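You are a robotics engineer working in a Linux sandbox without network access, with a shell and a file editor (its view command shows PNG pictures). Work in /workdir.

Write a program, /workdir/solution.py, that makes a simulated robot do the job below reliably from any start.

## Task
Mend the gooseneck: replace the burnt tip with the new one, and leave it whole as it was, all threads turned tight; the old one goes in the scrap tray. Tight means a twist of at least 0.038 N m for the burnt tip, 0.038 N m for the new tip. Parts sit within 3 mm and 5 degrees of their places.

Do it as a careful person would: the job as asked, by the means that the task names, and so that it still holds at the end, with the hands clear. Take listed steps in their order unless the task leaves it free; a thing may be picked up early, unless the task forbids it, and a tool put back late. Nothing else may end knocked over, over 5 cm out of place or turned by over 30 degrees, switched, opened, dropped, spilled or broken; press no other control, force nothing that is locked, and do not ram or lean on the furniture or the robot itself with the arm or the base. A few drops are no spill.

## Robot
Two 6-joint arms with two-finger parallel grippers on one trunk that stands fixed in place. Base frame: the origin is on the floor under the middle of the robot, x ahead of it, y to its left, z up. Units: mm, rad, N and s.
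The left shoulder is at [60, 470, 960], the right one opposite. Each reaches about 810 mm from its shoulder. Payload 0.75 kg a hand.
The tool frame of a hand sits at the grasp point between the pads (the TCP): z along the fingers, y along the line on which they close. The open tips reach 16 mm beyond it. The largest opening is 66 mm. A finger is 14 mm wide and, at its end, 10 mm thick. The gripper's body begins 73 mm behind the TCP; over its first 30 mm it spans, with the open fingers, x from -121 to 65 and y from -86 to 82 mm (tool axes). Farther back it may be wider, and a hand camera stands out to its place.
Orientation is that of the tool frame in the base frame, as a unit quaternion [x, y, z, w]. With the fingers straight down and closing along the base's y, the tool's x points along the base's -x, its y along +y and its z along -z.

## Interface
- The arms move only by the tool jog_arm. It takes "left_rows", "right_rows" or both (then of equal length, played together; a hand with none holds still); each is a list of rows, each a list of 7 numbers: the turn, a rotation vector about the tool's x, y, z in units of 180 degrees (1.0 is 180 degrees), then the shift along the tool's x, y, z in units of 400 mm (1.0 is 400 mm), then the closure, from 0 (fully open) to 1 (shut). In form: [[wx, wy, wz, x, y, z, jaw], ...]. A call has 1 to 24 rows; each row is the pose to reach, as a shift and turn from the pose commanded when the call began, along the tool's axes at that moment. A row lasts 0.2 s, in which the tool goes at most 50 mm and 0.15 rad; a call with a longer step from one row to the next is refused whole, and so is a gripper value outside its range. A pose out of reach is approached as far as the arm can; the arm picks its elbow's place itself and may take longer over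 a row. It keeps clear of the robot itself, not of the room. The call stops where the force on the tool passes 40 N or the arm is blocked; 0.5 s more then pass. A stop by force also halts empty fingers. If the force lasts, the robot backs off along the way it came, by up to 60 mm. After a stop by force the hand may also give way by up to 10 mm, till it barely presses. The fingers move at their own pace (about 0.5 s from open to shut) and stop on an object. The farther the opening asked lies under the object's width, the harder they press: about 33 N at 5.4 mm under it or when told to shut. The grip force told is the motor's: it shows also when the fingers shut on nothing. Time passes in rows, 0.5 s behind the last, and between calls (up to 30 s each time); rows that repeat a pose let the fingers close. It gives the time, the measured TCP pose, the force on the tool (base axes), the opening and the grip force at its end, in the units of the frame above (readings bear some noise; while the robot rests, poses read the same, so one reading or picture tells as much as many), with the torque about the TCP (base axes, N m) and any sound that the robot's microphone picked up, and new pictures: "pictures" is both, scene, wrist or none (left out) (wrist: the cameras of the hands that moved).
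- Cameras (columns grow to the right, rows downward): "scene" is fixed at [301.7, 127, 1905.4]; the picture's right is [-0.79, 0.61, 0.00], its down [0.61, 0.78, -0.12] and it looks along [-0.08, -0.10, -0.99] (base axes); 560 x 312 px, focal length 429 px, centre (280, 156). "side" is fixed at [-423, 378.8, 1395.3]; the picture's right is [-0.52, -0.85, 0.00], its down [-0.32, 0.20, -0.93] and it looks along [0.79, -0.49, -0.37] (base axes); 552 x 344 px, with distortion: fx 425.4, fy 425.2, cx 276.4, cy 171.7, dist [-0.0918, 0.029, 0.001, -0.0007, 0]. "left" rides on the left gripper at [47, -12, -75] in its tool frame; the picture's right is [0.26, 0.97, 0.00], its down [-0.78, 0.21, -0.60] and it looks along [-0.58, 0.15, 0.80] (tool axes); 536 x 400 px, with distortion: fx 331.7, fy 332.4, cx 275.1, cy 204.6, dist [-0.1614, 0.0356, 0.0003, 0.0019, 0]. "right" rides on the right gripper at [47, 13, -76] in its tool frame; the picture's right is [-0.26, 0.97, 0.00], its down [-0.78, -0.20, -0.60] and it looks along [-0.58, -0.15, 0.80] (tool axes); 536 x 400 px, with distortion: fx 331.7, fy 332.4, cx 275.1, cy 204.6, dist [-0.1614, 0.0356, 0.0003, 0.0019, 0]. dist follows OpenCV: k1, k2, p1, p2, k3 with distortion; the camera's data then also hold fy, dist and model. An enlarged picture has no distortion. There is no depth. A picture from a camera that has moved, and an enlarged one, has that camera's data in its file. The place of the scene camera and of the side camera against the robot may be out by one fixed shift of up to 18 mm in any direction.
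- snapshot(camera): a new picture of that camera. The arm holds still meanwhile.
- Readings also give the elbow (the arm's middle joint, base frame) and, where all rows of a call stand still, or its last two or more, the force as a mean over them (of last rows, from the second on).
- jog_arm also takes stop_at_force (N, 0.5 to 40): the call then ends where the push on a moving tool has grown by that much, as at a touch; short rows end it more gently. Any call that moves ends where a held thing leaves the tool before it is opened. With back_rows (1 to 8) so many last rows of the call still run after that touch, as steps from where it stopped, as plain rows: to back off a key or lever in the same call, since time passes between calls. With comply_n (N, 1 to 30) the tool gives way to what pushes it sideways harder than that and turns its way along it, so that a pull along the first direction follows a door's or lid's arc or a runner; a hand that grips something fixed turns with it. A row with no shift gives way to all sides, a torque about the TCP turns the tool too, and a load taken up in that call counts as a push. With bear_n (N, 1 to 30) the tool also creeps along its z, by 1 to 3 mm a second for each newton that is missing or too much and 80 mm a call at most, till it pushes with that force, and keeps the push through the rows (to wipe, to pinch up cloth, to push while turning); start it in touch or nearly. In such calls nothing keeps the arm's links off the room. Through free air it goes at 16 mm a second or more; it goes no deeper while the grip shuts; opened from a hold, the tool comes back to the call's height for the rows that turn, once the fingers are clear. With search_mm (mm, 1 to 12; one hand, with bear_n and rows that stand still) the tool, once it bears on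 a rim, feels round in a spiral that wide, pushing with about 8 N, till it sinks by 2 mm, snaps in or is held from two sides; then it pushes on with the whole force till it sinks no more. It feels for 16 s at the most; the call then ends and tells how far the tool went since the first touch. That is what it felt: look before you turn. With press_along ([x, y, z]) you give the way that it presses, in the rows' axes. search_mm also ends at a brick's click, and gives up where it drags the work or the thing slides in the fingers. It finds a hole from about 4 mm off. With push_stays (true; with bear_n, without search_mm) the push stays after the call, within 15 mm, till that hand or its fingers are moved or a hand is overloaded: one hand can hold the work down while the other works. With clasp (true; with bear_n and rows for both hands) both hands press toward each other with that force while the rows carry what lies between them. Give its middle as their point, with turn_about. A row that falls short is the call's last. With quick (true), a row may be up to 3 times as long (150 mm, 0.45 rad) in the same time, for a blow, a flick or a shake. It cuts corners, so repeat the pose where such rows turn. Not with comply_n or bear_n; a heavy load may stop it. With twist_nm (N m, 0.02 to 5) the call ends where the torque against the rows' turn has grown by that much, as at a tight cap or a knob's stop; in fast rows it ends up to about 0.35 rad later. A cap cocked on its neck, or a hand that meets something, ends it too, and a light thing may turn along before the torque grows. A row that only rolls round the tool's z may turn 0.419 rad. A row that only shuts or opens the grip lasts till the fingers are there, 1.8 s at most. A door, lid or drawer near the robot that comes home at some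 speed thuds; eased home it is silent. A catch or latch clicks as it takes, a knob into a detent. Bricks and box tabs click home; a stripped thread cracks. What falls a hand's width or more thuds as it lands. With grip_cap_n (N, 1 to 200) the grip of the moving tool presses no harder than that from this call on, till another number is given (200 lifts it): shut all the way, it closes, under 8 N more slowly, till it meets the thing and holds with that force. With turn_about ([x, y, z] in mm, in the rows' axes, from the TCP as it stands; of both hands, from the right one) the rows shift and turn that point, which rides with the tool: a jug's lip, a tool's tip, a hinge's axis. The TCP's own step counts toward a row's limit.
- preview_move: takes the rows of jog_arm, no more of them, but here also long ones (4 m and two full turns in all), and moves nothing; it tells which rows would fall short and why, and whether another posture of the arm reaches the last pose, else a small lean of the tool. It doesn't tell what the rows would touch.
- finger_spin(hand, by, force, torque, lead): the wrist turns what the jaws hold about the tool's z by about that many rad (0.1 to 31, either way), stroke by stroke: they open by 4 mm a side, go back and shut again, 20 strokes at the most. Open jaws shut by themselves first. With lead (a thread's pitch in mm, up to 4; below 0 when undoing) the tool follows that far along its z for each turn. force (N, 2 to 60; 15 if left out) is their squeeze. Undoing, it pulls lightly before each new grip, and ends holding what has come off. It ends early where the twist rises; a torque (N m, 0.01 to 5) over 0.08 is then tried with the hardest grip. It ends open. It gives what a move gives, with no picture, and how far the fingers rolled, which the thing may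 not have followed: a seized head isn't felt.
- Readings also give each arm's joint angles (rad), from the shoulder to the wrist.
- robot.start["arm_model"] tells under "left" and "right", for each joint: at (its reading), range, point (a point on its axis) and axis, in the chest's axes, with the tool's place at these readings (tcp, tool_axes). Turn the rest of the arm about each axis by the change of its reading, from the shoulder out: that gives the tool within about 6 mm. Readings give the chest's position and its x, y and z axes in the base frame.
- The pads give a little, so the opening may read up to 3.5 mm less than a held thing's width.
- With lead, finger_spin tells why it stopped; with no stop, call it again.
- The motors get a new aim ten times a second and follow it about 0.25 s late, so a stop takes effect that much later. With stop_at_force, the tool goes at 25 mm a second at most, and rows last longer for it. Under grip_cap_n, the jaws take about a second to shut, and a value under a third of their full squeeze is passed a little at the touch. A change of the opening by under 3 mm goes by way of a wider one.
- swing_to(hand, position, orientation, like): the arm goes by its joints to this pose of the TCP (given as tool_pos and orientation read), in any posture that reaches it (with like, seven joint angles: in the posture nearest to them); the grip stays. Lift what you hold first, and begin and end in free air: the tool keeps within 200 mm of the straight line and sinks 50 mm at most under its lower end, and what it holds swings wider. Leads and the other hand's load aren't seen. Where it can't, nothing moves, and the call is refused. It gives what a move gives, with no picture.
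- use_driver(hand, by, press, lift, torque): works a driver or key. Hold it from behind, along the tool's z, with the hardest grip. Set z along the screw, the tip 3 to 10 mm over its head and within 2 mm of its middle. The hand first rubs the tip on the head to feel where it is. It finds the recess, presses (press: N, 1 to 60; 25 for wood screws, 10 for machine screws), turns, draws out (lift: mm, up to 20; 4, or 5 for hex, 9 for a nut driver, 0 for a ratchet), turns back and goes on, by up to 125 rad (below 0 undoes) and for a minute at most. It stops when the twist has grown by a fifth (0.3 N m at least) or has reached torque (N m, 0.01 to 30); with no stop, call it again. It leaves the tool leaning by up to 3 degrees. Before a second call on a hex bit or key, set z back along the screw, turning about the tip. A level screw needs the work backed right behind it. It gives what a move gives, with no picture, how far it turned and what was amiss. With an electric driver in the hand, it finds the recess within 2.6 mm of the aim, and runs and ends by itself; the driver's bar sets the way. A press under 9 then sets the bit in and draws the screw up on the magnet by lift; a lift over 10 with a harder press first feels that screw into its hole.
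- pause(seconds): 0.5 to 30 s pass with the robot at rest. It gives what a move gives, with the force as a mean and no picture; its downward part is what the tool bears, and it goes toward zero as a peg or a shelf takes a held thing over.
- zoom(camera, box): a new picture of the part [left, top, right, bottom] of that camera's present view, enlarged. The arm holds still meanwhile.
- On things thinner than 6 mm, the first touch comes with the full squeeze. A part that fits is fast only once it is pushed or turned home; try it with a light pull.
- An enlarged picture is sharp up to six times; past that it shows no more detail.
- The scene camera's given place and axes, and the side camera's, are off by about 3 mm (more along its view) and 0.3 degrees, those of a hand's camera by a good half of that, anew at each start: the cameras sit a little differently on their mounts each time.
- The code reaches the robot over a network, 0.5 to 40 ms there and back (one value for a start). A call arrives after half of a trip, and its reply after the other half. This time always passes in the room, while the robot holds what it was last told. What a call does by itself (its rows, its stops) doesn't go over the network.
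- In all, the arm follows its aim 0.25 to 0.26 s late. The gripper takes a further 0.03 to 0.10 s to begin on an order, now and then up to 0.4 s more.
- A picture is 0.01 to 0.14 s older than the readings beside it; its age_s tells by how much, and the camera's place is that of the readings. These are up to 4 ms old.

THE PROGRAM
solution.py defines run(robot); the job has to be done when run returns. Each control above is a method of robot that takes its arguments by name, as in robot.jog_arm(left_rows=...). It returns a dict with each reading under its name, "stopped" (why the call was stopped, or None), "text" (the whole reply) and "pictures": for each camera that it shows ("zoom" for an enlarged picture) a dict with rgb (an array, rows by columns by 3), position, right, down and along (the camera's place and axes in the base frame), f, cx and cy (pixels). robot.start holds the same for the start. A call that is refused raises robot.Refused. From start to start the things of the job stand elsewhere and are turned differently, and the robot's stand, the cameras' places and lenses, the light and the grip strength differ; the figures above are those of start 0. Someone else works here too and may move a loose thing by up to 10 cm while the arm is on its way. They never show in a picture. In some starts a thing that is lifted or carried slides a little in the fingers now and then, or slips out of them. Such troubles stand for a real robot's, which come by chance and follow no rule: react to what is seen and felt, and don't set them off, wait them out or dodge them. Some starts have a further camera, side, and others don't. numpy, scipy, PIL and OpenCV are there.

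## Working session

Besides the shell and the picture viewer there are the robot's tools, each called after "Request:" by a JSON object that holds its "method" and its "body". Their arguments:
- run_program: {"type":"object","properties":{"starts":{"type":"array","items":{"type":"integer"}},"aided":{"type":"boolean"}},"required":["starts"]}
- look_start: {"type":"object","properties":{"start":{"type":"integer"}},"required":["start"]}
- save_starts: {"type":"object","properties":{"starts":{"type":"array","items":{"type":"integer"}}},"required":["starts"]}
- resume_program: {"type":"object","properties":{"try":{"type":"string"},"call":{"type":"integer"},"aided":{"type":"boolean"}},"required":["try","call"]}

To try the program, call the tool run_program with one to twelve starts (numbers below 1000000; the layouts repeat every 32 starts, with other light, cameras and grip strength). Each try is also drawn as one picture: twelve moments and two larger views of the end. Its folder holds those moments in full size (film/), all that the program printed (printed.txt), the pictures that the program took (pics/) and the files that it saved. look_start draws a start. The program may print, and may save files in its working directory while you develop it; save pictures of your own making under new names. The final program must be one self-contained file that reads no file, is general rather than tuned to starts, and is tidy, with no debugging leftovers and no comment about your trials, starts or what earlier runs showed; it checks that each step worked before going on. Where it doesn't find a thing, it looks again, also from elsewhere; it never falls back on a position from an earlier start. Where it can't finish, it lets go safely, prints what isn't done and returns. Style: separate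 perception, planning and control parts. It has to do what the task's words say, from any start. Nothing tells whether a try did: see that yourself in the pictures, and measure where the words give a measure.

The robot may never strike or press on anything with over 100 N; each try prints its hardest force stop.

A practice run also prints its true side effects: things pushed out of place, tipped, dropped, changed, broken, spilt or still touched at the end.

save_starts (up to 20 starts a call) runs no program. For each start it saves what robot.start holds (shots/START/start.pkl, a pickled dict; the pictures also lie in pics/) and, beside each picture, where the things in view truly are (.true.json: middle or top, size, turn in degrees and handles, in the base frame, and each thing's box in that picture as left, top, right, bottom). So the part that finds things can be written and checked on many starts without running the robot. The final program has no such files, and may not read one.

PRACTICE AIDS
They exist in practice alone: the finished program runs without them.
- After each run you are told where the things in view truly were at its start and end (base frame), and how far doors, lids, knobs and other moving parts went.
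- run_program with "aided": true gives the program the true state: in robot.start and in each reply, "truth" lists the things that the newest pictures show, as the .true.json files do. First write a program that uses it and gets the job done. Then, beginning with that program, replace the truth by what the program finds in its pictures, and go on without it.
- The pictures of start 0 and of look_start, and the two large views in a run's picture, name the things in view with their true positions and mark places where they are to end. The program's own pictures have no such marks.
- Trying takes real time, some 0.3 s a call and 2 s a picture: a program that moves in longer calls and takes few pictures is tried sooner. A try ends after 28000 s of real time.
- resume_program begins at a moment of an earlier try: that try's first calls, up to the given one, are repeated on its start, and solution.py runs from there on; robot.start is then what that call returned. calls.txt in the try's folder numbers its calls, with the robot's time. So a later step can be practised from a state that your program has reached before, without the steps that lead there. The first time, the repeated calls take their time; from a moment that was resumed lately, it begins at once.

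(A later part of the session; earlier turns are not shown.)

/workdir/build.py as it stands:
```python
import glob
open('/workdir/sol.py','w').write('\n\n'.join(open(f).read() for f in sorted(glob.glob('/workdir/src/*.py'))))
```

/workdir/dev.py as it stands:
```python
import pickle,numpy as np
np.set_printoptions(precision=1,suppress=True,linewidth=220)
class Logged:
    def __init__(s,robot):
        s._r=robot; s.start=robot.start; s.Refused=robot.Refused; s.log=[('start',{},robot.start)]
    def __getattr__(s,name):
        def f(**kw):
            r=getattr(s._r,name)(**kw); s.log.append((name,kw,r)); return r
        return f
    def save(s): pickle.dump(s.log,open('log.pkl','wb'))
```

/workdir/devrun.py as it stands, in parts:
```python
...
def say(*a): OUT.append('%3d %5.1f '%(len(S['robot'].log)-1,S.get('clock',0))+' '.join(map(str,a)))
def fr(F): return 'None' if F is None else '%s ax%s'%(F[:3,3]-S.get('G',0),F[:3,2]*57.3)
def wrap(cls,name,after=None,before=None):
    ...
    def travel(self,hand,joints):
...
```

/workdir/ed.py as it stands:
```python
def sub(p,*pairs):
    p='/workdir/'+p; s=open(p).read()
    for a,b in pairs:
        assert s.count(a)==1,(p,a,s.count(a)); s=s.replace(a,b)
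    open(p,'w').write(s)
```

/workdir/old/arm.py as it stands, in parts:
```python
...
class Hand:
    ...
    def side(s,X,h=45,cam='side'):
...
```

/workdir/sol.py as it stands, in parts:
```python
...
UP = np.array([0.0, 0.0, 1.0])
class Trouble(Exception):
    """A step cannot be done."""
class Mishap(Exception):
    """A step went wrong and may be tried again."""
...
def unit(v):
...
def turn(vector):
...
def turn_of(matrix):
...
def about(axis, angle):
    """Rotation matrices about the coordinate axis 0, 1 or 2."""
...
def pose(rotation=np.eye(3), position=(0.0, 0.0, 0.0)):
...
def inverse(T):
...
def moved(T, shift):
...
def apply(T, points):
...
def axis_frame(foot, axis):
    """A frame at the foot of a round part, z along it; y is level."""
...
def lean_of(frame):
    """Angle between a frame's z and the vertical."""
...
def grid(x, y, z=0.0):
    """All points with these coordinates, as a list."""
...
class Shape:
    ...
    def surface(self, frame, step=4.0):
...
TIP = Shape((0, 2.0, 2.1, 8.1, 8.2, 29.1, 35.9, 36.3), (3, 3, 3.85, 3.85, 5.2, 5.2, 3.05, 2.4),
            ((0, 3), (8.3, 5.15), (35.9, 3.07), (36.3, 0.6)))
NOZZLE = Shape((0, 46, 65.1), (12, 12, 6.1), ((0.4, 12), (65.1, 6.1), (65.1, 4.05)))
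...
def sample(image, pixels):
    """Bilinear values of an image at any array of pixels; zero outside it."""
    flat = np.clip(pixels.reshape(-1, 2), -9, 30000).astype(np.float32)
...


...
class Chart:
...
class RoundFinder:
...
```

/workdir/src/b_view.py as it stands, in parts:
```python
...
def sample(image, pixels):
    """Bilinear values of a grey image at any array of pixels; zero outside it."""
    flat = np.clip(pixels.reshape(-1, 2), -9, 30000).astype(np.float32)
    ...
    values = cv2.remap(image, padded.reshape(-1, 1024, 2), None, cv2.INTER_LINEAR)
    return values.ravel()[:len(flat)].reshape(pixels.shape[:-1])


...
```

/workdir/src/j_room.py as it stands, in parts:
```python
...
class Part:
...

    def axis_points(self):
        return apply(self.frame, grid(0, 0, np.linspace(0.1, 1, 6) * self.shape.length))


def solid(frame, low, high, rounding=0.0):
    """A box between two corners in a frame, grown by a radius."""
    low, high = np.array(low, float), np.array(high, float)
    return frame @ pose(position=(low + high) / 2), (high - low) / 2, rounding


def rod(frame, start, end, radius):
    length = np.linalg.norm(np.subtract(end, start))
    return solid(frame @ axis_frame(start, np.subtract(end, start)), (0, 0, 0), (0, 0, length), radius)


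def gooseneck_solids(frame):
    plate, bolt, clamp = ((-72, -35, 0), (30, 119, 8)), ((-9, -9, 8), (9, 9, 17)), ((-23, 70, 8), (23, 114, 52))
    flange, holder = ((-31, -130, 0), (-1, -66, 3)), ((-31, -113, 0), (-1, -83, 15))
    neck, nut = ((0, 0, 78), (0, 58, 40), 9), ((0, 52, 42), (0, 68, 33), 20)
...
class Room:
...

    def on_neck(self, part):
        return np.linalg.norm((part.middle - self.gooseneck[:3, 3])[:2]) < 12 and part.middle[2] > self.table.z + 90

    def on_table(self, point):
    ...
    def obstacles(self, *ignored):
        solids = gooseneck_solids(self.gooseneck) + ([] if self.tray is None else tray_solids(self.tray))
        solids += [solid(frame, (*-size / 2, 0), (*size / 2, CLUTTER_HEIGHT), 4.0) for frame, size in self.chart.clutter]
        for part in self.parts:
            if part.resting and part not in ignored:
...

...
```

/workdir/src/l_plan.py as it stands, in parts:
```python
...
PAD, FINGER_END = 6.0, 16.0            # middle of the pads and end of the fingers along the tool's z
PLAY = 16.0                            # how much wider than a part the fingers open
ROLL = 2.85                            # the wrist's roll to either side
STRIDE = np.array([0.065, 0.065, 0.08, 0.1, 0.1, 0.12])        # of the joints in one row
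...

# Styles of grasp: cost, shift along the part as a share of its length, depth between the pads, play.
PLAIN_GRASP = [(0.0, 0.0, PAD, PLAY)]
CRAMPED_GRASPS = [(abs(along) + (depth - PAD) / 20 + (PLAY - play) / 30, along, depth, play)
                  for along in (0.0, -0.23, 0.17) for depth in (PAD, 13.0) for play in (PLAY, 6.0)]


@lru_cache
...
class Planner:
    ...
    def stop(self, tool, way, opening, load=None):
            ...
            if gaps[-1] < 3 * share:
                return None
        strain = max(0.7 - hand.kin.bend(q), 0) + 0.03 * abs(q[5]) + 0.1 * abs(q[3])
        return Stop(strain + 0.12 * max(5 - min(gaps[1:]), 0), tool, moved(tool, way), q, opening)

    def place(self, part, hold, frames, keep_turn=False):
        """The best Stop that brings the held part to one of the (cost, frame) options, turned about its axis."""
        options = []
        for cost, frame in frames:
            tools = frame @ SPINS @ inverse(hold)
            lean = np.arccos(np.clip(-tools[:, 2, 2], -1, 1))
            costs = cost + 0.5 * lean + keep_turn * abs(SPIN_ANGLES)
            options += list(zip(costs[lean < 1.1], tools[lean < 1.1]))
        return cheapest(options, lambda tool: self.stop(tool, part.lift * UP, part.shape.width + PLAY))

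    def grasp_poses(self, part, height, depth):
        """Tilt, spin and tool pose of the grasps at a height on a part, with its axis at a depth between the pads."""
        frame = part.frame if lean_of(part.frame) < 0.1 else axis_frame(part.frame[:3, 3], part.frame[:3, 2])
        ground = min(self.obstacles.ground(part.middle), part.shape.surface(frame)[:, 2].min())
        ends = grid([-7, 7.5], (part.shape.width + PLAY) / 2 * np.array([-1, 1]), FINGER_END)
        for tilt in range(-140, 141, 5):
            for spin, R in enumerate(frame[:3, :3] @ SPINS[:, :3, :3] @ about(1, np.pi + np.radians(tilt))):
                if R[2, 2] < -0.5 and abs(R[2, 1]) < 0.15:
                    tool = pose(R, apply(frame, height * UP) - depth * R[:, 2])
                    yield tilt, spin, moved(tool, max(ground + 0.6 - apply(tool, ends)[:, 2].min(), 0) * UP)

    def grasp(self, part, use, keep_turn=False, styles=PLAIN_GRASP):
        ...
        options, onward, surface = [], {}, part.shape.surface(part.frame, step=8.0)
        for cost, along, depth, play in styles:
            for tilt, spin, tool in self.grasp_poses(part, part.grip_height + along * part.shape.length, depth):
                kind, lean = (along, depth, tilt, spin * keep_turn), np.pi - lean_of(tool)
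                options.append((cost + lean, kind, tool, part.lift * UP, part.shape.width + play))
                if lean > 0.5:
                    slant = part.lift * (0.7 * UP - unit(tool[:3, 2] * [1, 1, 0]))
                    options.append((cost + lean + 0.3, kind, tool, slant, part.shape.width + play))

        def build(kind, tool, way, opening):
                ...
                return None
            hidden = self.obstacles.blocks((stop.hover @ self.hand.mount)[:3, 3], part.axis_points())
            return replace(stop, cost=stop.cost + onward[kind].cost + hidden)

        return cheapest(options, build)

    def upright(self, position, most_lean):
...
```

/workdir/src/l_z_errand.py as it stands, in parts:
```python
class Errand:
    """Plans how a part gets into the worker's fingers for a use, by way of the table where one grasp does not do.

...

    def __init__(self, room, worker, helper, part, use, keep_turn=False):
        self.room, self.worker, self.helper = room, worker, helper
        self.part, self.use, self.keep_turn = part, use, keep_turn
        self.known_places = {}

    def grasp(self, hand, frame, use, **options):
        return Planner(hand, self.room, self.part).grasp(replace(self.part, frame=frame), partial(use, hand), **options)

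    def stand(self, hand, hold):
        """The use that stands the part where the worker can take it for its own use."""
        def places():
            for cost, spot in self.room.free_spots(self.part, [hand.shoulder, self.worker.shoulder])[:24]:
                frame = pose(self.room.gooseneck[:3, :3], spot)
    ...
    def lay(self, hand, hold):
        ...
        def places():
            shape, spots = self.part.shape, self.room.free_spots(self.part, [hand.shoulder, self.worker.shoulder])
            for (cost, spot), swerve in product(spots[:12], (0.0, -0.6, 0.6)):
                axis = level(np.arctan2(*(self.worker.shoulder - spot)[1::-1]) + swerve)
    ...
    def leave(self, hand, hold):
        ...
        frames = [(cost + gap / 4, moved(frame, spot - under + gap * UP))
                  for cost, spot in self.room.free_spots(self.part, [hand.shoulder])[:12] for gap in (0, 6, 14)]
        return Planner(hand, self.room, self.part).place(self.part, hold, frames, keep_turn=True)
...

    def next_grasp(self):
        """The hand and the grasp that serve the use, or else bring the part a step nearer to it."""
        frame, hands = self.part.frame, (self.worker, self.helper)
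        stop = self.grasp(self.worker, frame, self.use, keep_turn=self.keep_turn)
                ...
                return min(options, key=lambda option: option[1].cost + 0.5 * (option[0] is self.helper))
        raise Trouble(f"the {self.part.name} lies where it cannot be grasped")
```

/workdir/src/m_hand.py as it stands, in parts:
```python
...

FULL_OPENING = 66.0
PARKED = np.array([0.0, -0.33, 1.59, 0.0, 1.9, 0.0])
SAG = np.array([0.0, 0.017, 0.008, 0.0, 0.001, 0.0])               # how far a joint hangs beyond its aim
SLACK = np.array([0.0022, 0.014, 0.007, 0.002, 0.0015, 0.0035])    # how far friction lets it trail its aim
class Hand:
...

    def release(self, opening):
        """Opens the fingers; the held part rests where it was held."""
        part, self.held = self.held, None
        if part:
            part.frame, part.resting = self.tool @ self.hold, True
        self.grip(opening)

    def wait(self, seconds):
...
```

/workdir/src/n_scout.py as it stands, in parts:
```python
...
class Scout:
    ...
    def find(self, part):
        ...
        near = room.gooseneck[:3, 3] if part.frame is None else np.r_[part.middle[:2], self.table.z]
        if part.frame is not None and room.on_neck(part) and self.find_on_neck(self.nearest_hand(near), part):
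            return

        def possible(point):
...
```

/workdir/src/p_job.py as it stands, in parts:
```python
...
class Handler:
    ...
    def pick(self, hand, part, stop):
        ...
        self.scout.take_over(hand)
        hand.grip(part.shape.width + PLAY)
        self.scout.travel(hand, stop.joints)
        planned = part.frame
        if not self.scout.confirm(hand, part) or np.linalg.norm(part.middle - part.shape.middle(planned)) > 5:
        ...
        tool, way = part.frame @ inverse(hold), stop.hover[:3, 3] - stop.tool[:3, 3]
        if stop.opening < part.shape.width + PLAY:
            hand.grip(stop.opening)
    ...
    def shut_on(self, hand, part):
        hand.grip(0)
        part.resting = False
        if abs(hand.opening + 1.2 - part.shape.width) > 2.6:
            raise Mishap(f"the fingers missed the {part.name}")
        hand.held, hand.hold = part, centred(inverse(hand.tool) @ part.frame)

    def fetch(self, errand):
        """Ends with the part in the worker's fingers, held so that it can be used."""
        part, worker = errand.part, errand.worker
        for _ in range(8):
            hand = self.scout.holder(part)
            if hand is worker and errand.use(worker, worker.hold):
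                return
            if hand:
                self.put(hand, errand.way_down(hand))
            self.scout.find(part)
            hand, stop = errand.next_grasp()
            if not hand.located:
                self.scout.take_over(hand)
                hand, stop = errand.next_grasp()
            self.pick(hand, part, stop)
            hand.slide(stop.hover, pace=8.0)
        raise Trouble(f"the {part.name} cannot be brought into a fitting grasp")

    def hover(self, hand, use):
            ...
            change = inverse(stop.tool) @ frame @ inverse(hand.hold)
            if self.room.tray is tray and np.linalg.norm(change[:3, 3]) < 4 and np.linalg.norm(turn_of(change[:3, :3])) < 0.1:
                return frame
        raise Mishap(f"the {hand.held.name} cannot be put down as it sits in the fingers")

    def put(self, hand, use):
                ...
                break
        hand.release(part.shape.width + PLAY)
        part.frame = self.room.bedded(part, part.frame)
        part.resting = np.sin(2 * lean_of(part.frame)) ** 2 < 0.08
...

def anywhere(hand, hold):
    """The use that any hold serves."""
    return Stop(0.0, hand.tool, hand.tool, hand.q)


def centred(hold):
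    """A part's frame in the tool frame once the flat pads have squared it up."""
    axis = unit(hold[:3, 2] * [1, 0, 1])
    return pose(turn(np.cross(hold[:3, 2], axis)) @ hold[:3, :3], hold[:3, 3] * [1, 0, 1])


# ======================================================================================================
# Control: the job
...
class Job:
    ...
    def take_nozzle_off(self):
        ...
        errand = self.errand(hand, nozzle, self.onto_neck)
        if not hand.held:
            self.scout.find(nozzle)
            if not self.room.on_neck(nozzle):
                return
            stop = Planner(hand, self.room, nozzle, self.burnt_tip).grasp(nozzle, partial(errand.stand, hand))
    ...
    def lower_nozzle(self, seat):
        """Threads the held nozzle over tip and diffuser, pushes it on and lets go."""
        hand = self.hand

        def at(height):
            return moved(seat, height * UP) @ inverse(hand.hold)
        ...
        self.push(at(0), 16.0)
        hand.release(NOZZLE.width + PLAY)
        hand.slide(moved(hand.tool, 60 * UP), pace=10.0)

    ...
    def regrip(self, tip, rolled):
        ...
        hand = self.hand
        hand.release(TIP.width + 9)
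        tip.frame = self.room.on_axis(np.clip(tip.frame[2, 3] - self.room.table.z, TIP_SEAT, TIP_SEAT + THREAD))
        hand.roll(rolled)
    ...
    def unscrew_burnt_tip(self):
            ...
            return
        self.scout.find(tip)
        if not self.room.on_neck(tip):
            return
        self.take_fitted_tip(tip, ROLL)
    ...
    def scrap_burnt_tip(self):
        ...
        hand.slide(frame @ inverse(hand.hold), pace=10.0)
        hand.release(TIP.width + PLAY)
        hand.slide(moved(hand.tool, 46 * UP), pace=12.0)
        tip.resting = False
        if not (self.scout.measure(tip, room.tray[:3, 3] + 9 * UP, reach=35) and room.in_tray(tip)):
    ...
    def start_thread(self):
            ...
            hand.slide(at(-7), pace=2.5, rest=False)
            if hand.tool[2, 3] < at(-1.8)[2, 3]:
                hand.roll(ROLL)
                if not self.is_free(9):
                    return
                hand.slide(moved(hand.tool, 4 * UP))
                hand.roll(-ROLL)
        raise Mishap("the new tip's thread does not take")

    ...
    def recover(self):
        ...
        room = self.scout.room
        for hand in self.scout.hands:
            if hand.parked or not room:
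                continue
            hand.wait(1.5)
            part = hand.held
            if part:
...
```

```bash
cd /workdir && python3 - <<'E'
from ed import sub
sub('src/b_view.py',
('"""Bilinear values of a grey image at any array of pixels; zero outside it."""','"""Bilinear values of an image at any array of pixels; zero outside it."""'),
('return values.ravel()[:len(flat)].reshape(pixels.shape[:-1])','return values.reshape(len(padded), -1)[:len(flat)].reshape(pixels.shape[:-1] + image.shape[2:])'))
E
python3 build.py && python3 -c "
import sol,numpy as np
im=np.random.rand(10,10).astype('f4'); im3=np.random.rand(10,10,3).astype('f4')
print(sol.sample(im,np.array([2.,3.])).shape, sol.sample(im3,np.zeros((5,7,2))).shape, sol.sample(im,np.zeros((0,2))).shape, sol.sample(im3,np.zeros((0,2))).shape)
"; cat t_case.py t_stuck.py t_chain.py; ls runs | tail -30
```

```text
() (5, 7, 3) (0,) (0, 3)
from t_chain import *
for i,which,c,ax in ((3,'t',(-17,10,26),UP),(5,'n',(-8,1,20),level(0)),(5,'n',(-8,1,20),level(np.pi)),(13,'t',(13,14,26),UP),(13,'t',(0,10,13.3),level(0.5)),(13,'t',(-14,30,13.3),level(1.57))):
    j=prep(i); P=j.nozzle if which=='n' else j.new_tip; G=j.room.gooseneck[:3,3]; t0=time.time()
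    if which=='n': j.new_tip.resting=False
    R=j.room.gooseneck[:3,:3]; P.frame=axis_frame(G+c-P.shape.length/2*ax,ax)
    print(i,which,c,chain_of(j,P,j.onto_neck if which=='n' else tipuse(j)),'%.0fs'%(time.time()-t0),flush=True)
from t_chain import *
rng=np.random.default_rng(int(sys.argv[1])); which=sys.argv[2]; N=int(sys.argv[3]); res=[]
def scene(rng,which):
    i=rng.integers(32); j=prep(i); room=j.room; h=j.hand; G=room.gooseneck[:3,3]
    P=j.nozzle if which=='n' else j.new_tip
    if which=='n': j.new_tip.resting=False
    ob=room.obstacles(P); r=P.shape.width/2
    def fr(c,a):
        return axis_frame(c-P.shape.length/2*level(a),level(a))
    def ok(F): return ob.to_solids(P.shape.surface(F)).min()>0
    while True:
        c=np.r_[G[:2]+rng.normal(0,60,2)+[40,0],850+r+.05]; c[2]=ob.ground(c+[0,0,30])+r+.2; a=rng.uniform(0,6.28)
        if ok(fr(c,a)) and c[2]<850+r+9 and c[0]>235: break
    hit=False
    for k in range(int(rng.uniform(0,150))):
        if not ok(fr(c+level(a+1.57),a)): hit=True; break
        if c[0]<235 or ob.ground(c+level(a+1.57))<c[2]-r-1: break
        c=c+level(a+1.57)
    P.frame=fr(c,a)
    return i,j,P,'%d %s %s a%.0f %s %s'%(i,h.side[0],(c-G).round(),np.degrees(a),'hit' if hit else '','tray' if room.in_tray(P) else '')
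for n in range(N):
    i,j,P,txt=scene(rng,which); t0=time.time(); F=P.frame
    o=chain_of(j,P,j.onto_neck if which=='n' else tipuse(j))
    if o[-1]!='use' or len(o)>3: print(txt,o,'%.0fs'%(time.time()-t0),flush=True)
    if o[-1]=='STUCK': P.frame=F; pickle.dump((j,P,txt),open(f'/tmp/stuck_{which}{n}.pkl','wb'))
    res.append(o[-1])
print({k:res.count(k) for k in set(res)})
"random placements: follows the chain of grasps and put-downs to the use"
from t_plan import *
def chain_of(j,P,use,worker=None):
    w=worker or j.hand; e=j.errand(w,P,use); o=[]
    for k in range(6):
        try: h,s=e.next_grasp()
        except Trouble: return o+['STUCK']
        hold=inverse(s.tool)@P.frame
        if h is w and use(h,hold): return o+['use']
        h.hold=hold; u=e.way_down(h); p=u(h,hold)
        if not p: return o+['NOPLACE']
        o.append('%s:%s l%.0f/%.0f'%(h.side[0],u.__name__,180-np.degrees(lean_of(s.tool)),180-np.degrees(lean_of(p.tool))))
        P.frame=moved(j.room.bedded(P,p.tool@hold),np.r_[np.random.normal(0,1.5,2),0])
    return o+['LOOP']
def tipuse(j):
    def use(hand,hold): return hold[2,2]<-np.cos(.07) and abs(TIP.middle(hold)[0])<2 and 21<hold[2,3]<36 and j.screwing_stop(-ROLL)
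    return use
def real_squares(j,i):
    st=pickle.load(open(f'shots/{i}/start.pkl','rb')); v=View(st['pictures']['scene']); tb=find_table(v,AHEAD); g=find_gooseneck(v,tb,AHEAD,450)
    d=j.room.gooseneck[:3,3]-g[:3,3]; d[:2]=tb.nearest_hole(g[:3,3])[:2]*-1+j.room.gooseneck[:2,3]
    if j.room.tray is None: j.room.tray=moved(find_tray(v,tb,AHEAD,600),d)
def prep(i):
    j=setup(i); real_squares(j,i); room=j.room; G=room.gooseneck[:3,3]
    room.chart.bare=room.obstacles().to_solids(room.chart.squares+2*UP)>22
    j.hand=h=min(j.scout.hands,key=lambda hand: np.linalg.norm(0.9*G+0.1*room.tray[:3,3]-hand.shoulder)); N=j.nozzle
    e=j.errand(h,N,j.onto_neck); g=Planner(h,room,N,j.burnt_tip).grasp(N,partial(e.stand,h)); hold=inverse(g.tool)@N.frame; N.frame=e.stand(h,hold).tool@hold
    return j
if __name__=='__main__':
  for i in map(int,sys.argv[1:]) if sys.argv[1:] else range(32):
    t0=time.time(); j=prep(i); room=j.room; h=j.hand; B=j.burnt_tip; B.resting=False; o=[i,h.side[0],(j.nozzle.frame[:2,3]-room.gooseneck[:2,3]).astype(int)]
    use=lambda hand,hold: Planner(hand,room,B).place(B,hold,room.tray_places()); hold=pose(about(1,np.pi),24*UP)
    if not use(h,hold):
        hp=j.scout.other(h); p=j.errand(hp,B,use).stand(h,hold); B.frame=p.tool@hold; o+=['handover',(B.frame[:2,3]-room.gooseneck[:2,3]).astype(int),chain_of(j,B,use,hp)]
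    print(*o,chain_of(j,j.new_tip,tipuse(j)),'%.1fs'%(time.time()-t0),flush=True)
024_start178
024_start179
024_start180
024_start183
024_start184
024_start191
025_start186
025_start187
025_start188
025_start193
025_start195
025_start197
025_start199
025_start200
025_start201
025_start205
025_start207
025_start211
026_start187
026_start195
026_start197
026_start199
026_start205
026_start211
026_start212
026_start213
026_start215
026_start216
026_start218
026_start222
```

```bash
cd /workdir && cp -r src old/src_ctx7 && python3 - <<'E'
from ed import sub
# ---- room
sub('src/j_room.py',
('''    def axis_points(self):
        return apply(self.frame, grid(0, 0, np.linspace(0.1, 1, 6) * self.shape.length))
''','''    def axis_points(self):
        return apply(self.frame, grid(0, 0, np.linspace(0.1, 1, 6) * self.shape.length))

    def span(self, hold):
        """The part's size between the pads when it has this frame in the tool frame."""
        return self.shape.length if endwise(hold) else self.shape.width

    def centred(self, hold):
        """A frame in the tool frame, once the flat pads have squared the part up."""
        axis = unit(hold[:3, 2] * ([0, 1, 0] if endwise(hold) else [1, 0, 1]))
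        squared = pose(turn(np.cross(hold[:3, 2], axis)) @ hold[:3, :3])
        return moved(squared, self.shape.middle(hold) * [1, 0, 1] - self.shape.middle(squared))


def endwise(hold):
    """Whether the pads press on the two ends of a part that has this frame in the tool frame."""
    return abs(hold[1, 2]) > 0.7
'''),
('''    def on_neck(self, part):
        return np.linalg.norm((part.middle - self.gooseneck[:3, 3])[:2]) < 12 and part.middle[2] > self.table.z + 90
''','''    def on_neck(self, part, reach=12):
        x, y, z = part.middle - self.gooseneck[:3, 3]
        return np.hypot(x, y) < reach and z > 90

    def seat_is_free(self, part):
        return not any(other.resting and other.seat == part.seat and self.on_neck(other) for other in self.parts)
'''),
('''        solids += [solid(frame, (*-size / 2, 0), (*size / 2, CLUTTER_HEIGHT), 4.0) for frame, size in self.chart.clutter]
''','''        for frame, size in self.chart.clutter:
            solids.append(solid(frame, (*-size / 2, 0), (*size / 2, CLUTTER_HEIGHT), 4.0))
'''))
# ---- planner
sub('src/l_plan.py',
('''
# Styles of grasp: cost, shift along the part as a share of its length, depth between the pads, play.
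PLAIN_GRASP = [(0.0, 0.0, PAD, PLAY)]
CRAMPED_GRASPS = [(abs(along) + (depth - PAD) / 20 + (PLAY - play) / 30, along, depth, play)
                  for along in (0.0, -0.23, 0.17) for depth in (PAD, 13.0) for play in (PLAY, 6.0)]
''','''ACROSS = about(1, np.pi + np.radians(np.arange(-140, 141, 5)))      # turns of the tool against a part
END_TO_END = about(0, np.radians([-90, 90]))


@dataclass(eq=False)
class Style:
    """A way to take a part."""
    turns: np.ndarray
    along: float = 0.0                 # shift along the part, as a share of its length
    aside: float = 0.0                 # shift along the tool's x
    floor: float = 0.6                 # least height of the fingers' ends over the ground
    play: float = PLAY

    @property
    def cost(self):
        return abs(self.along) + (abs(self.aside) + self.floor - 0.6) / 20 + (PLAY - self.play) / 30


PLAIN_GRASP = [Style(ACROSS)]
CRAMPED_GRASPS = ([Style(ACROSS, along, 0.0, floor, play)
                   for along in (0.0, -0.23, 0.17) for floor in (0.6, 8.8) for play in (PLAY, 6.0)]
                  + [Style(END_TO_END, aside=aside, play=8.0) for aside in (0.0, -3.5, 3.5)])
'''),
('''        return cheapest(options, lambda tool: self.stop(tool, part.lift * UP, part.shape.width + PLAY))
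''','''        return cheapest(options, lambda tool: self.stop(tool, part.lift * UP, part.span(hold) + PLAY))
'''),
('''    def grasp_poses(self, part, height, depth):
        """Tilt, spin and tool pose of the grasps at a height on a part, with its axis at a depth between the pads."""
        frame = part.frame if lean_of(part.frame) < 0.1 else axis_frame(part.frame[:3, 3], part.frame[:3, 2])
        ground = min(self.obstacles.ground(part.middle), part.shape.surface(frame)[:, 2].min())
        ends = grid([-7, 7.5], (part.shape.width + PLAY) / 2 * np.array([-1, 1]), FINGER_END)
        for tilt in range(-140, 141, 5):
            for spin, R in enumerate(frame[:3, :3] @ SPINS[:, :3, :3] @ about(1, np.pi + np.radians(tilt))):
                if R[2, 2] < -0.5 and abs(R[2, 1]) < 0.15:
                    tool = pose(R, apply(frame, height * UP) - depth * R[:, 2])
                    yield tilt, spin, moved(tool, max(ground + 0.6 - apply(tool, ends)[:, 2].min(), 0) * UP)
''','''    def grasp_poses(self, part, style):
        """The grasps of a style that get a part between the pads: number of turn and spin, tool pose, opening."""
        frame = part.frame if lean_of(part.frame) < 0.1 else axis_frame(part.frame[:3, 3], part.frame[:3, 2])
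        floor = style.floor + min(self.obstacles.ground(part.middle), part.shape.surface(frame)[:, 2].min())
        opening, by_ends = part.span(style.turns[0].T) + style.play, style.turns is END_TO_END
        height = part.shape.length / 2 if by_ends else part.grip_height + style.along * part.shape.length
        point, ends = apply(frame, height * UP), grid([-7, 7.5], [-opening / 2, opening / 2], FINGER_END)
        if opening > FULL_OPENING or floor > point[2] - 2.5:
            return
        for tilt, turned in enumerate(style.turns):
            for spin, R in enumerate(frame[:3, :3] @ SPINS[:, :3, :3] @ turned):
                if R[2, 2] < -0.5 and abs(R[2, 1]) < 0.15:
                    tool = pose(R, point - R @ [style.aside, 0, PAD])
                    tool = moved(tool, max(floor - apply(tool, ends)[:, 2].min(), 0) * UP)
                    if not by_ends or abs(apply(inverse(tool), point)[0]) < 4.5:
                        yield tilt, spin, tool, opening
'''),
('''        for cost, along, depth, play in styles:
            for tilt, spin, tool in self.grasp_poses(part, part.grip_height + along * part.shape.length, depth):
                kind, lean = (along, depth, tilt, spin * keep_turn), np.pi - lean_of(tool)
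                options.append((cost + lean, kind, tool, part.lift * UP, part.shape.width + play))
                if lean > 0.5:
                    slant = part.lift * (0.7 * UP - unit(tool[:3, 2] * [1, 1, 0]))
                    options.append((cost + lean + 0.3, kind, tool, slant, part.shape.width + play))
''','''        for style in styles:
            for tilt, spin, tool, opening in self.grasp_poses(part, style):
                kind, lean = (style, tilt, spin * keep_turn), np.pi - lean_of(tool)
                options.append((style.cost + lean, kind, tool, part.lift * UP, opening))
                if lean > 0.5:
                    slant = part.lift * (0.7 * UP - unit(tool[:3, 2] * [1, 1, 0]))
                    options.append((style.cost + lean + 0.3, kind, tool, slant, opening))
'''),
('''            hidden = self.obstacles.blocks((stop.hover @ self.hand.mount)[:3, 3], part.axis_points())
            return replace(stop, cost=stop.cost + onward[kind].cost + hidden)

        return cheapest(options, build)
''','''            unseen = self.unseen(stop.hover @ self.hand.mount, part.axis_points())
            return replace(stop, cost=stop.cost + onward[kind].cost + unseen)

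        return cheapest(options, build)

    def unseen(self, camera, points):
        """The share of the points that are hidden from a camera pose or lie at the edge of its view."""
        at_edge = unit(points - camera[:3, 3]) @ camera[:3, 2] < np.cos(0.5)
        return self.obstacles.blocks(camera[:3, 3], points) + at_edge.mean()
'''),
('''PLAY = 16.0                            # how much wider than a part the fingers open
''','''FULL_OPENING = 66.0
PLAY = 16.0                            # how much wider than a part the fingers open
'''))
# ---- errand
sub('src/l_z_errand.py',
('''class Errand:
''','''def anywhere(hand, hold):
    """The use that any hold serves."""
    return Stop(0.0, hand.tool, hand.tool, hand.q)


class Errand:
'''),
('''    def grasp(self, hand, frame, use, **options):
        return Planner(hand, self.room, self.part).grasp(replace(self.part, frame=frame), partial(use, hand), **options)
''','''    def with_part(self, part):
        """This errand, or for another part one that gets it out of the way."""
        return self if part is self.part else Errand(self.room, self.worker, self.helper, part, anywhere)

    def grasp(self, hand, frame, use, **options):
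        planner = Planner(hand, self.room, self.part)
        return planner.grasp(replace(self.part, frame=frame), partial(use, hand), **options)
'''),
('''    def next_grasp(self):
        """The hand and the grasp that serve the use, or else bring the part a step nearer to it."""
''','''    def best_grasp(self):
        """The hand and the grasp that serve the use, or else bring the part a step nearer to it; or None."""
'''),
('''        raise Trouble(f"the {self.part.name} lies where it cannot be grasped")
''','''        return None

    def is_blocked_by(self, other):
        if other is self.part or not other.resting or self.room.on_neck(other) or self.room.in_tray(other):
            return False
        room = replace(self.room, parts=[part for part in self.room.parts if part is not other])
        return Errand(room, self.worker, self.helper, self.part, self.use, self.keep_turn).best_grasp() is not None

    def next_grasp(self):
        """The part to take next, which is this one unless another blocks it, with the hand and the grasp."""
        for part in chain([self.part], filter(self.is_blocked_by, self.room.parts)):
            choice = self.with_part(part).best_grasp()
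            if choice:
                return part, *choice
        raise Trouble(f"the {self.part.name} lies where it cannot be grasped")
'''))
# ---- hand
sub('src/m_hand.py',
('''FULL_OPENING = 66.0
''',''),
('''    def release(self, opening):
        """Opens the fingers; the held part rests where it was held."""
        part, self.held = self.held, None
        if part:
            part.frame, part.resting = self.tool @ self.hold, True
        self.grip(opening)
''','''    def release(self, play=PLAY):
        """Opens the fingers; the held part rests where it was held."""
        part, self.held = self.held, None
        part.frame, part.resting = self.tool @ self.hold, True
        self.grip(part.span(self.hold) + play)
'''))
sub('src/n_scout.py',
('''        if part.frame is not None and room.on_neck(part) and self.find_on_neck(self.nearest_hand(near), part):
            return
''','''        if part.frame is not None and room.on_neck(part, reach=80) and room.seat_is_free(part):
            hand = self.nearest_hand(room.gooseneck[:3, 3])
            self.take_over(hand)
            if self.find_on_neck(hand, part):
                return
'''))
sub('src/p_job.py',
('''        hand.grip(part.shape.width + PLAY)
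        self.scout.travel(hand, stop.joints)
        planned''','''        hand.grip(part.span(hold) + PLAY)
        self.scout.travel(hand, stop.joints)
        planned'''),
('''        if stop.opening < part.shape.width + PLAY:''','''        if stop.opening < part.span(hold) + PLAY:'''),
('''        part.resting = False
        if abs(hand.opening + 1.2 - part.shape.width) > 2.6:
            raise Mishap(f"the fingers missed the {part.name}")
        hand.held, hand.hold = part, centred(inverse(hand.tool) @ part.frame)
''','''        part.resting, hold = False, inverse(hand.tool) @ part.frame
        if abs(hand.opening + 1.2 - part.span(hold)) > 2.6:
            raise Mishap(f"the fingers missed the {part.name}")
        hand.held, hand.hold = part, part.centred(hold)
'''),
('''        part, worker = errand.part, errand.worker
        for _ in range(8):
            hand = self.scout.holder(part)
            if hand is worker and errand.use(worker, worker.hold):
                return
            if hand:
                self.put(hand, errand.way_down(hand))
            self.scout.find(part)
            hand, stop = errand.next_grasp()
            if not hand.located:
                self.scout.take_over(hand)
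                hand, stop = errand.next_grasp()
            self.pick(hand, part, stop)
            hand.slide(stop.hover, pace=8.0)
        raise Trouble(f"the {part.name} cannot be brought into a fitting grasp")
''','''        worker = errand.worker
        for _ in range(8):
            if worker.held is errand.part and errand.use(worker, worker.hold):
                return
            self.empty_hands(errand)
            self.scout.find(errand.part)
            part, hand, stop = errand.next_grasp()
            if not hand.located:
                self.scout.take_over(hand)
                part, hand, stop = errand.next_grasp()
            self.pick(hand, part, stop)
            hand.slide(stop.hover, pace=8.0)
        raise Trouble(f"the {errand.part.name} cannot be brought into a fitting grasp")

    def empty_hands(self, errand):
        for hand in self.scout.hands:
            if hand.held:
                self.put(hand, errand.with_part(hand.held).way_down(hand))
'''),
('''            if self.room.tray is tray and np.linalg.norm(change[:3, 3]) < 4 and np.linalg.norm(turn_of(change[:3, :3])) < 0.1:
                return frame
''','''            same_hold = np.linalg.norm(change[:3, 3]) < 4 and np.linalg.norm(turn_of(change[:3, :3])) < 0.1
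            if same_hold and self.room.tray is tray:
                return frame
'''),
('''        hand.release(part.shape.width + PLAY)
        part.frame = self.room.bedded''','''        hand.release()
        part.frame = self.room.bedded'''),
('''

def anywhere(hand, hold):
    """The use that any hold serves."""
    return Stop(0.0, hand.tool, hand.tool, hand.q)


def centred(hold):
    """A part's frame in the tool frame once the flat pads have squared it up."""
    axis = unit(hold[:3, 2] * [1, 0, 1])
    return pose(turn(np.cross(hold[:3, 2], axis)) @ hold[:3, :3], hold[:3, 3] * [1, 0, 1])
''',''),
('''        if not hand.held:
            self.scout.find(nozzle)
        if hand.held or not self.room.on_neck(nozzle) or lean_of(nozzle.frame) > 0.04:
''','''        self.scout.find(nozzle)
        if not (nozzle.resting and self.room.on_neck(nozzle) and lean_of(nozzle.frame) < 0.04):
'''),
('''        hand.release(NOZZLE.width + PLAY)
''','''        hand.release()
'''),
('''        hand = self.hand
        stop = Planner(hand, self.room).on_axis(self.nozzle.frame[2, 3] - self.room.gooseneck[2, 3] + NOZZLE.length + 16, 8)
''','''        hand, top = self.hand, self.nozzle.frame[2, 3] - self.room.table.z + NOZZLE.length
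        stop = Planner(hand, self.room).on_axis(top + FINGER_END, 8)
'''),
('''        hand.release(TIP.width + 9)
''','''        hand.release(play=9.0)
'''),
('''        hand.release(TIP.width + PLAY)
        hand.slide(moved(hand.tool, 46 * UP), pace=12.0)
''','''        hand.release()
        hand.slide(moved(hand.tool, tip.lift * UP), pace=12.0)
'''),
('''        if not hand.held:
            self.scout.find(tip)
        if not hand.held and self.room.on_neck(tip):
''','''        self.scout.find(tip)
        if tip.resting and self.room.on_neck(tip):
'''),
('''        hand.release(TIP.width + PLAY)
        hand.slide(self.screwing_stop(hand.reading[5]).hover''','''        hand.release()
        hand.slide(self.screwing_stop(hand.reading[5]).hover'''),
('''            if hand.tool[2, 3] < at(-1.8)[2, 3]:
                hand.roll(ROLL)
                if not self.is_free(9):
                    return
                hand.slide(moved(hand.tool, 4 * UP))
                hand.roll(-ROLL)
''','''            hand.roll(ROLL)
            if not self.is_free(9):
                return
            hand.slide(moved(hand.tool, 4 * UP))
            hand.roll(-ROLL)
'''),
('''                    hand.release(part.shape.width + PLAY)
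''','''                    hand.release()
'''),
('''        for hand in self.scout.hands:
            if hand.held:
                self.handler.put(hand, self.errand(hand, hand.held, anywhere).way_down(hand))
        self.scout.park()
''','''        for hand in self.scout.hands:
            if hand.held:
                self.handler.empty_hands(self.errand(hand, hand.held, anywhere))
        self.scout.park()
'''))
sub('t_chain.py',
('''        try: h,s=e.next_grasp()
        except Trouble: return o+['STUCK']
        hold=inverse(s.tool)@P.frame
        if h is w and use(h,hold): return o+['use']
        h.hold=hold; u=e.way_down(h); p=u(h,hold)
        if not p: return o+['NOPLACE']
        o.append('%s:%s l%.0f/%.0f'%(h.side[0],u.__name__,''','''        try: P,h,s=e.next_grasp()
        except Trouble: return o+['STUCK']
        hold=inverse(s.tool)@P.frame
        if P is e.part and h is w and use(h,hold): return o+['use']
        h.hold=hold; u=e.with_part(P).way_down(h); p=u(h,hold)
        if not p: return o+['NOPLACE']
        o.append('%s:%s%s l%.0f/%.0f'%(h.side[0],('' if P is e.part else P.name)+('E' if endwise(hold) else ''),u.__name__,'''))
E
python3 build.py && grep -n "release" devrun.py && (timeout 550 python3 t_case.py & timeout 550 python3 t_stuck.py 1 t 25; wait)
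```

```text
32:wrap(Hand,'release',lambda h,r,b,o:say('release',b and fr(b.frame),'F',h.force),lambda h,o:h.held)
3 t (-17, 10, 26) ['r:stand l40/40', 'use'] 8s
5 n (-8, 1, 20) ['r:lay l40/42', 'r:stand l30/60', 'use'] 27s
2 r [41. 32.  5.] a119 hit  ['STUCK'] 1s
0 l [-0. 46. 13.] a48 hit  ['STUCK'] 2s
5 n (-8, 1, 20) ['r:stand l45/45', 'use'] 21s
28 r [17. -1. 13.] a101 hit  ['STUCK'] 2s
13 t (13, 14, 26) ['r:nozzlestand l0/0', 'r:nozzlestand l0/0', 'r:nozzlestand l0/0', 'r:nozzlestand l0/0', 'r:nozzlestand l0/0', 'r:stand l60/60', 'LOOP'] 105s
20 r [ 59. -49.   5.] a289 hit  ['r:nozzlestand l0/0', 'r:lay l10/10', 'r:stand l35/55', 'use'] 15s
13 t (0, 10, 13.3) ['STUCK'] 1s
13 t (-14, 30, 13.3) ['STUCK'] 2s
15 r [-19.  61.  13.] a315 hit  ['STUCK'] 2s
2 r [30. -3. 13.] a232   ['r:nozzlestand l0/0', 'r:Elay l45/0', 'r:stand l35/55', 'use'] 18s
13 r [ 77. -49.   5.] a230 hit  ['r:nozzlestand l0/0', 'r:Elay l0/0', 'r:stand l35/55', 'use'] 27s
25 r [186. -38.   5.] a242 hit  ['STUCK'] 1s
28 r [20. 59. 13.] a46 hit  ['STUCK'] 1s
8 l [-6. 18. 13.] a164 hit  ['STUCK'] 1s
{'STUCK': 7, 'use': 18}
```

```bash
cd /workdir && python3 - <<'E'
from ed import sub
sub('devrun.py',("wrap(Hand,'release',lambda h,r,b,o:say('release',b and fr(b.frame),'F',h.force),lambda h,o:h.held)","wrap(Hand,'release',lambda h,r,b,**k:say('release',b and fr(b.frame),'F',h.force),lambda h,**k:h.held)"))
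E
cat > t_show.py <<'E'
from t_chain import *
import glob
ims=[]
for f in sorted(glob.glob(sys.argv[1])):
    j,P,txt=pickle.load(open(f,'rb')); room=j.room; G=room.gooseneck
    ob=room.obstacles(P); c=P.middle
    A=Area.around(c,110,0.7); pts=A.points(0)
    H=np.zeros(pts.shape[:2])
    for z in (1,4,7,12,16,25,40,55,70,85,100,120):
        d=ob.to_solids((pts+[0,0,850+z]).reshape(-1,3)).reshape(H.shape); H[d<=0]=z
    im=cv2.applyColorMap((np.sqrt(H/120)*255).astype(np.uint8),cv2.COLORMAP_VIRIDIS)
    for p in A.cells(P.shape.surface(P.frame,1.0)): im[int(p[1]),int(p[0])]=(0,100,255)
    sh=j.hand.shoulder; d=unit((sh-c)[:2]); m=A.cells(c)
    cv2.line(im,tuple((m+60*d).astype(int)),tuple((m+100*d).astype(int)),(255,255,255),2)
    im=np.ascontiguousarray(im[::-1]); cv2.putText(im,f[-8:-4]+' '+txt,(2,12),0,0.4,(255,255,255)); ims.append(im)
    print(f,txt,apply(inverse(G),c).round(),(G[:3,:3].T@P.frame[:3,2]).round(2),c.round())
while len(ims)%4: ims.append(0*ims[0])
cv2.imwrite('v/a.png',np.vstack([np.hstack(ims[k:k+4]) for k in range(0,len(ims),4)]))
E
find /tmp -name 'stuck_*' -mmin +20 -delete; python3 t_show.py '/tmp/stuck_t*'
```

```text
/tmp/stuck_t10.pkl 15 r [-19.  61.  13.] a315 hit  [-19.  61.  13.] [ 0.71 -0.7   0.  ] [331. -39. 863.]
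/tmp/stuck_t14.pkl 25 r [186. -38.   5.] a242 hit  [186. -38.   5.] [-0.46 -0.89  0.  ] [536. -88. 855.]
/tmp/stuck_t2.pkl 2 r [41. 32.  5.] a119 hit  [41. 32.  5.] [-0.48  0.88  0.  ] [391. -18. 855.]
/tmp/stuck_t22.pkl 28 r [20. 59. 13.] a46 hit  [20. 59. 13.] [0.69 0.72 0.  ] [370. -41. 863.]
/tmp/stuck_t23.pkl 8 l [-6. 18. 13.] a164 hit  [-6. 18. 13.] [-0.96  0.27  0.  ] [394.  68. 863.]
/tmp/stuck_t3.pkl 0 l [-0. 46. 13.] a48 hit  [-0. 46. 13.] [0.67 0.75 0.  ] [350.  46. 863.]
/tmp/stuck_t4.pkl 28 r [17. -1. 13.] a101 hit  [17. -1. 13.] [-0.19  0.98  0.  ] [ 367. -101.  863.]find: ‘/tmp/bash_tool_8a6338d8-22c3-4c65-b138-296eed03040b’: Permission denied
```

View /workdir/v/a.png

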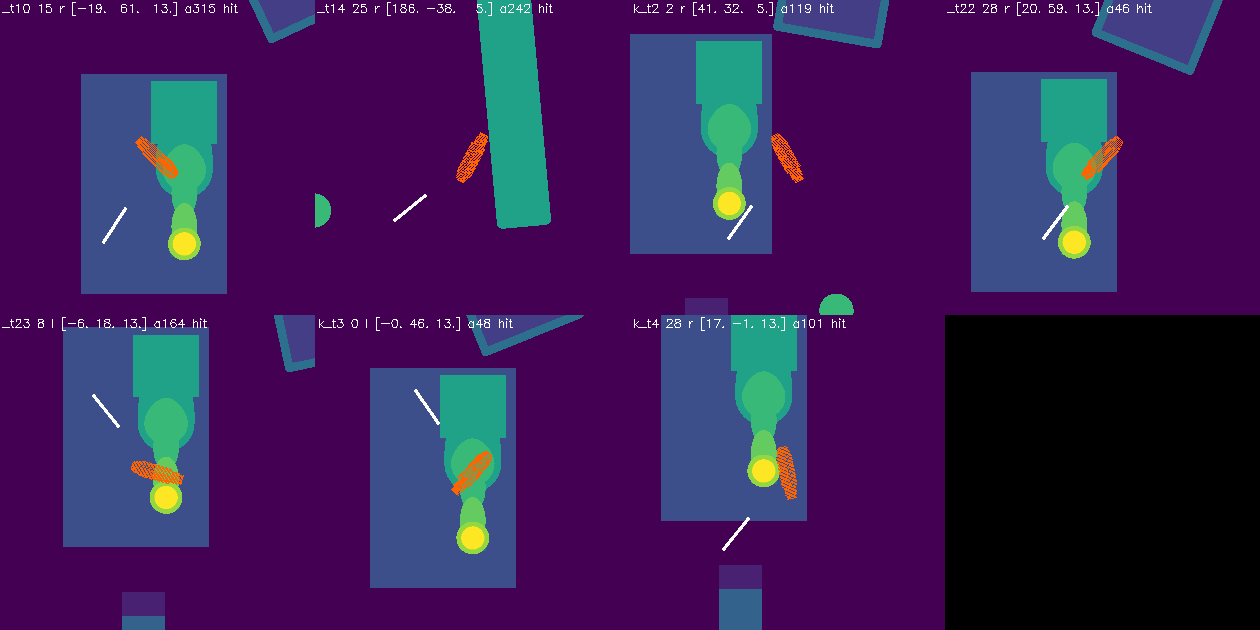

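```bash
cd /workdir && python3 - <<'E'
from ed import sub
sub('src/l_z_errand.py',
('''    def __init__(self, room, worker, helper, part, use, keep_turn=False):
        self.room, self.worker, self.helper = room, worker, helper
        self.part, self.use, self.keep_turn = part, use, keep_turn
        self.known_places = {}

    def with_part(self, part):
        """This errand, or for another part one that gets it out of the way."""
        return self if part is self.part else Errand(self.room, self.worker, self.helper, part, anywhere)
''','''    def __init__(self, room, worker, helper, part, use, keep_turn=False, clear_of=()):
        self.room, self.worker, self.helper = room, worker, helper
        self.part, self.use, self.keep_turn, self.clear_of = part, use, keep_turn, clear_of
        self.known_places = {}

    def with_part(self, part):
        """This errand, or for another part one that gets it out of this one's way."""
        if part is self.part:
            return self
        return Errand(self.room, self.worker, self.helper, part, anywhere, clear_of=[self.part.middle])

    def spots(self, *hands):
        """Bare places within the hands' reach, with costs; the best first."""
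        return [(cost, spot) for cost, spot in self.room.free_spots(self.part, [hand.shoulder for hand in hands])
                if all(np.linalg.norm(spot - point) > 150 for point in self.clear_of)]
'''),
('''self.room.free_spots(self.part, [hand.shoulder, self.worker.shoulder])[:24]:''','''self.spots(hand, self.worker)[:24]:'''),
('''            shape, spots = self.part.shape, self.room.free_spots(self.part, [hand.shoulder, self.worker.shoulder])
            for (cost, spot), swerve in product(spots[:12], (0.0, -0.6, 0.6)):''','''            shape = self.part.shape
            for (cost, spot), swerve in product(self.spots(hand, self.worker)[:12], (0.0, -0.6, 0.6)):'''),
('''self.room.free_spots(self.part, [hand.shoulder])[:12] for gap''','''self.spots(hand)[:12] for gap'''))
E
python3 build.py && (timeout 570 python3 t_case.py & timeout 570 python3 t_chain.py 0 2 4 6 10 11 12 16 17 18 21 22 25 29 30 31; wait)
```

```text
3 t (-17, 10, 26) ['r:stand l40/40', 'use'] 8s
0 l [125 125] ['use'] 18.0s
2 r [ 75 -75] ['use'] 9.4s
4 r [ 75 -75] ['r:stand l25/25', 'use'] 12.5s
5 n (-8, 1, 20) ['r:lay l40/42', 'r:stand l30/60', 'use'] 30s
5 n (-8, 1, 20) ['r:stand l45/45', 'use'] 23s
6 r [75 75] ['r:lay l0/0', 'r:stand l35/55', 'use'] 41.8s
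10 r [ 75 -75] ['r:stand l25/25', 'use'] 10.8s
11 r [ 75 -75] ['r:lay l0/0', 'r:stand l35/55', 'use'] 16.6s
12 l [ 75 175] ['use'] 7.1s
13 t (13, 14, 26) ['r:nozzlestand l0/0', 'r:nozzlestand l0/0', 'r:stand l55/55', 'use'] 55s
13 t (0, 10, 13.3) ['STUCK'] 1s
13 t (-14, 30, 13.3) ['STUCK'] 2s
16 r [-125  -75] handover [-125   25] ['use'] ['use'] 54.4s
17 r [ 75 -75] ['r:stand l38/45', 'use'] 7.6s
18 r [ 75 -75] ['use'] 5.8s
21 r [ 75 -75] ['r:stand l20/20', 'use'] 11.0s
22 r [ 75 -75] ['r:lay l20/20', 'r:stand l35/55', 'use'] 17.7s
25 r [ 75 -75] ['l:stand l20/20', 'use'] 13.5s
29 l [125 125] ['l:stand l40/40', 'use'] 25.4s
30 r [  75 -125] ['r:stand l10/10', 'use'] 9.8s
31 r [ 75 -75] ['r:stand l15/15', 'use'] 16.8s
```

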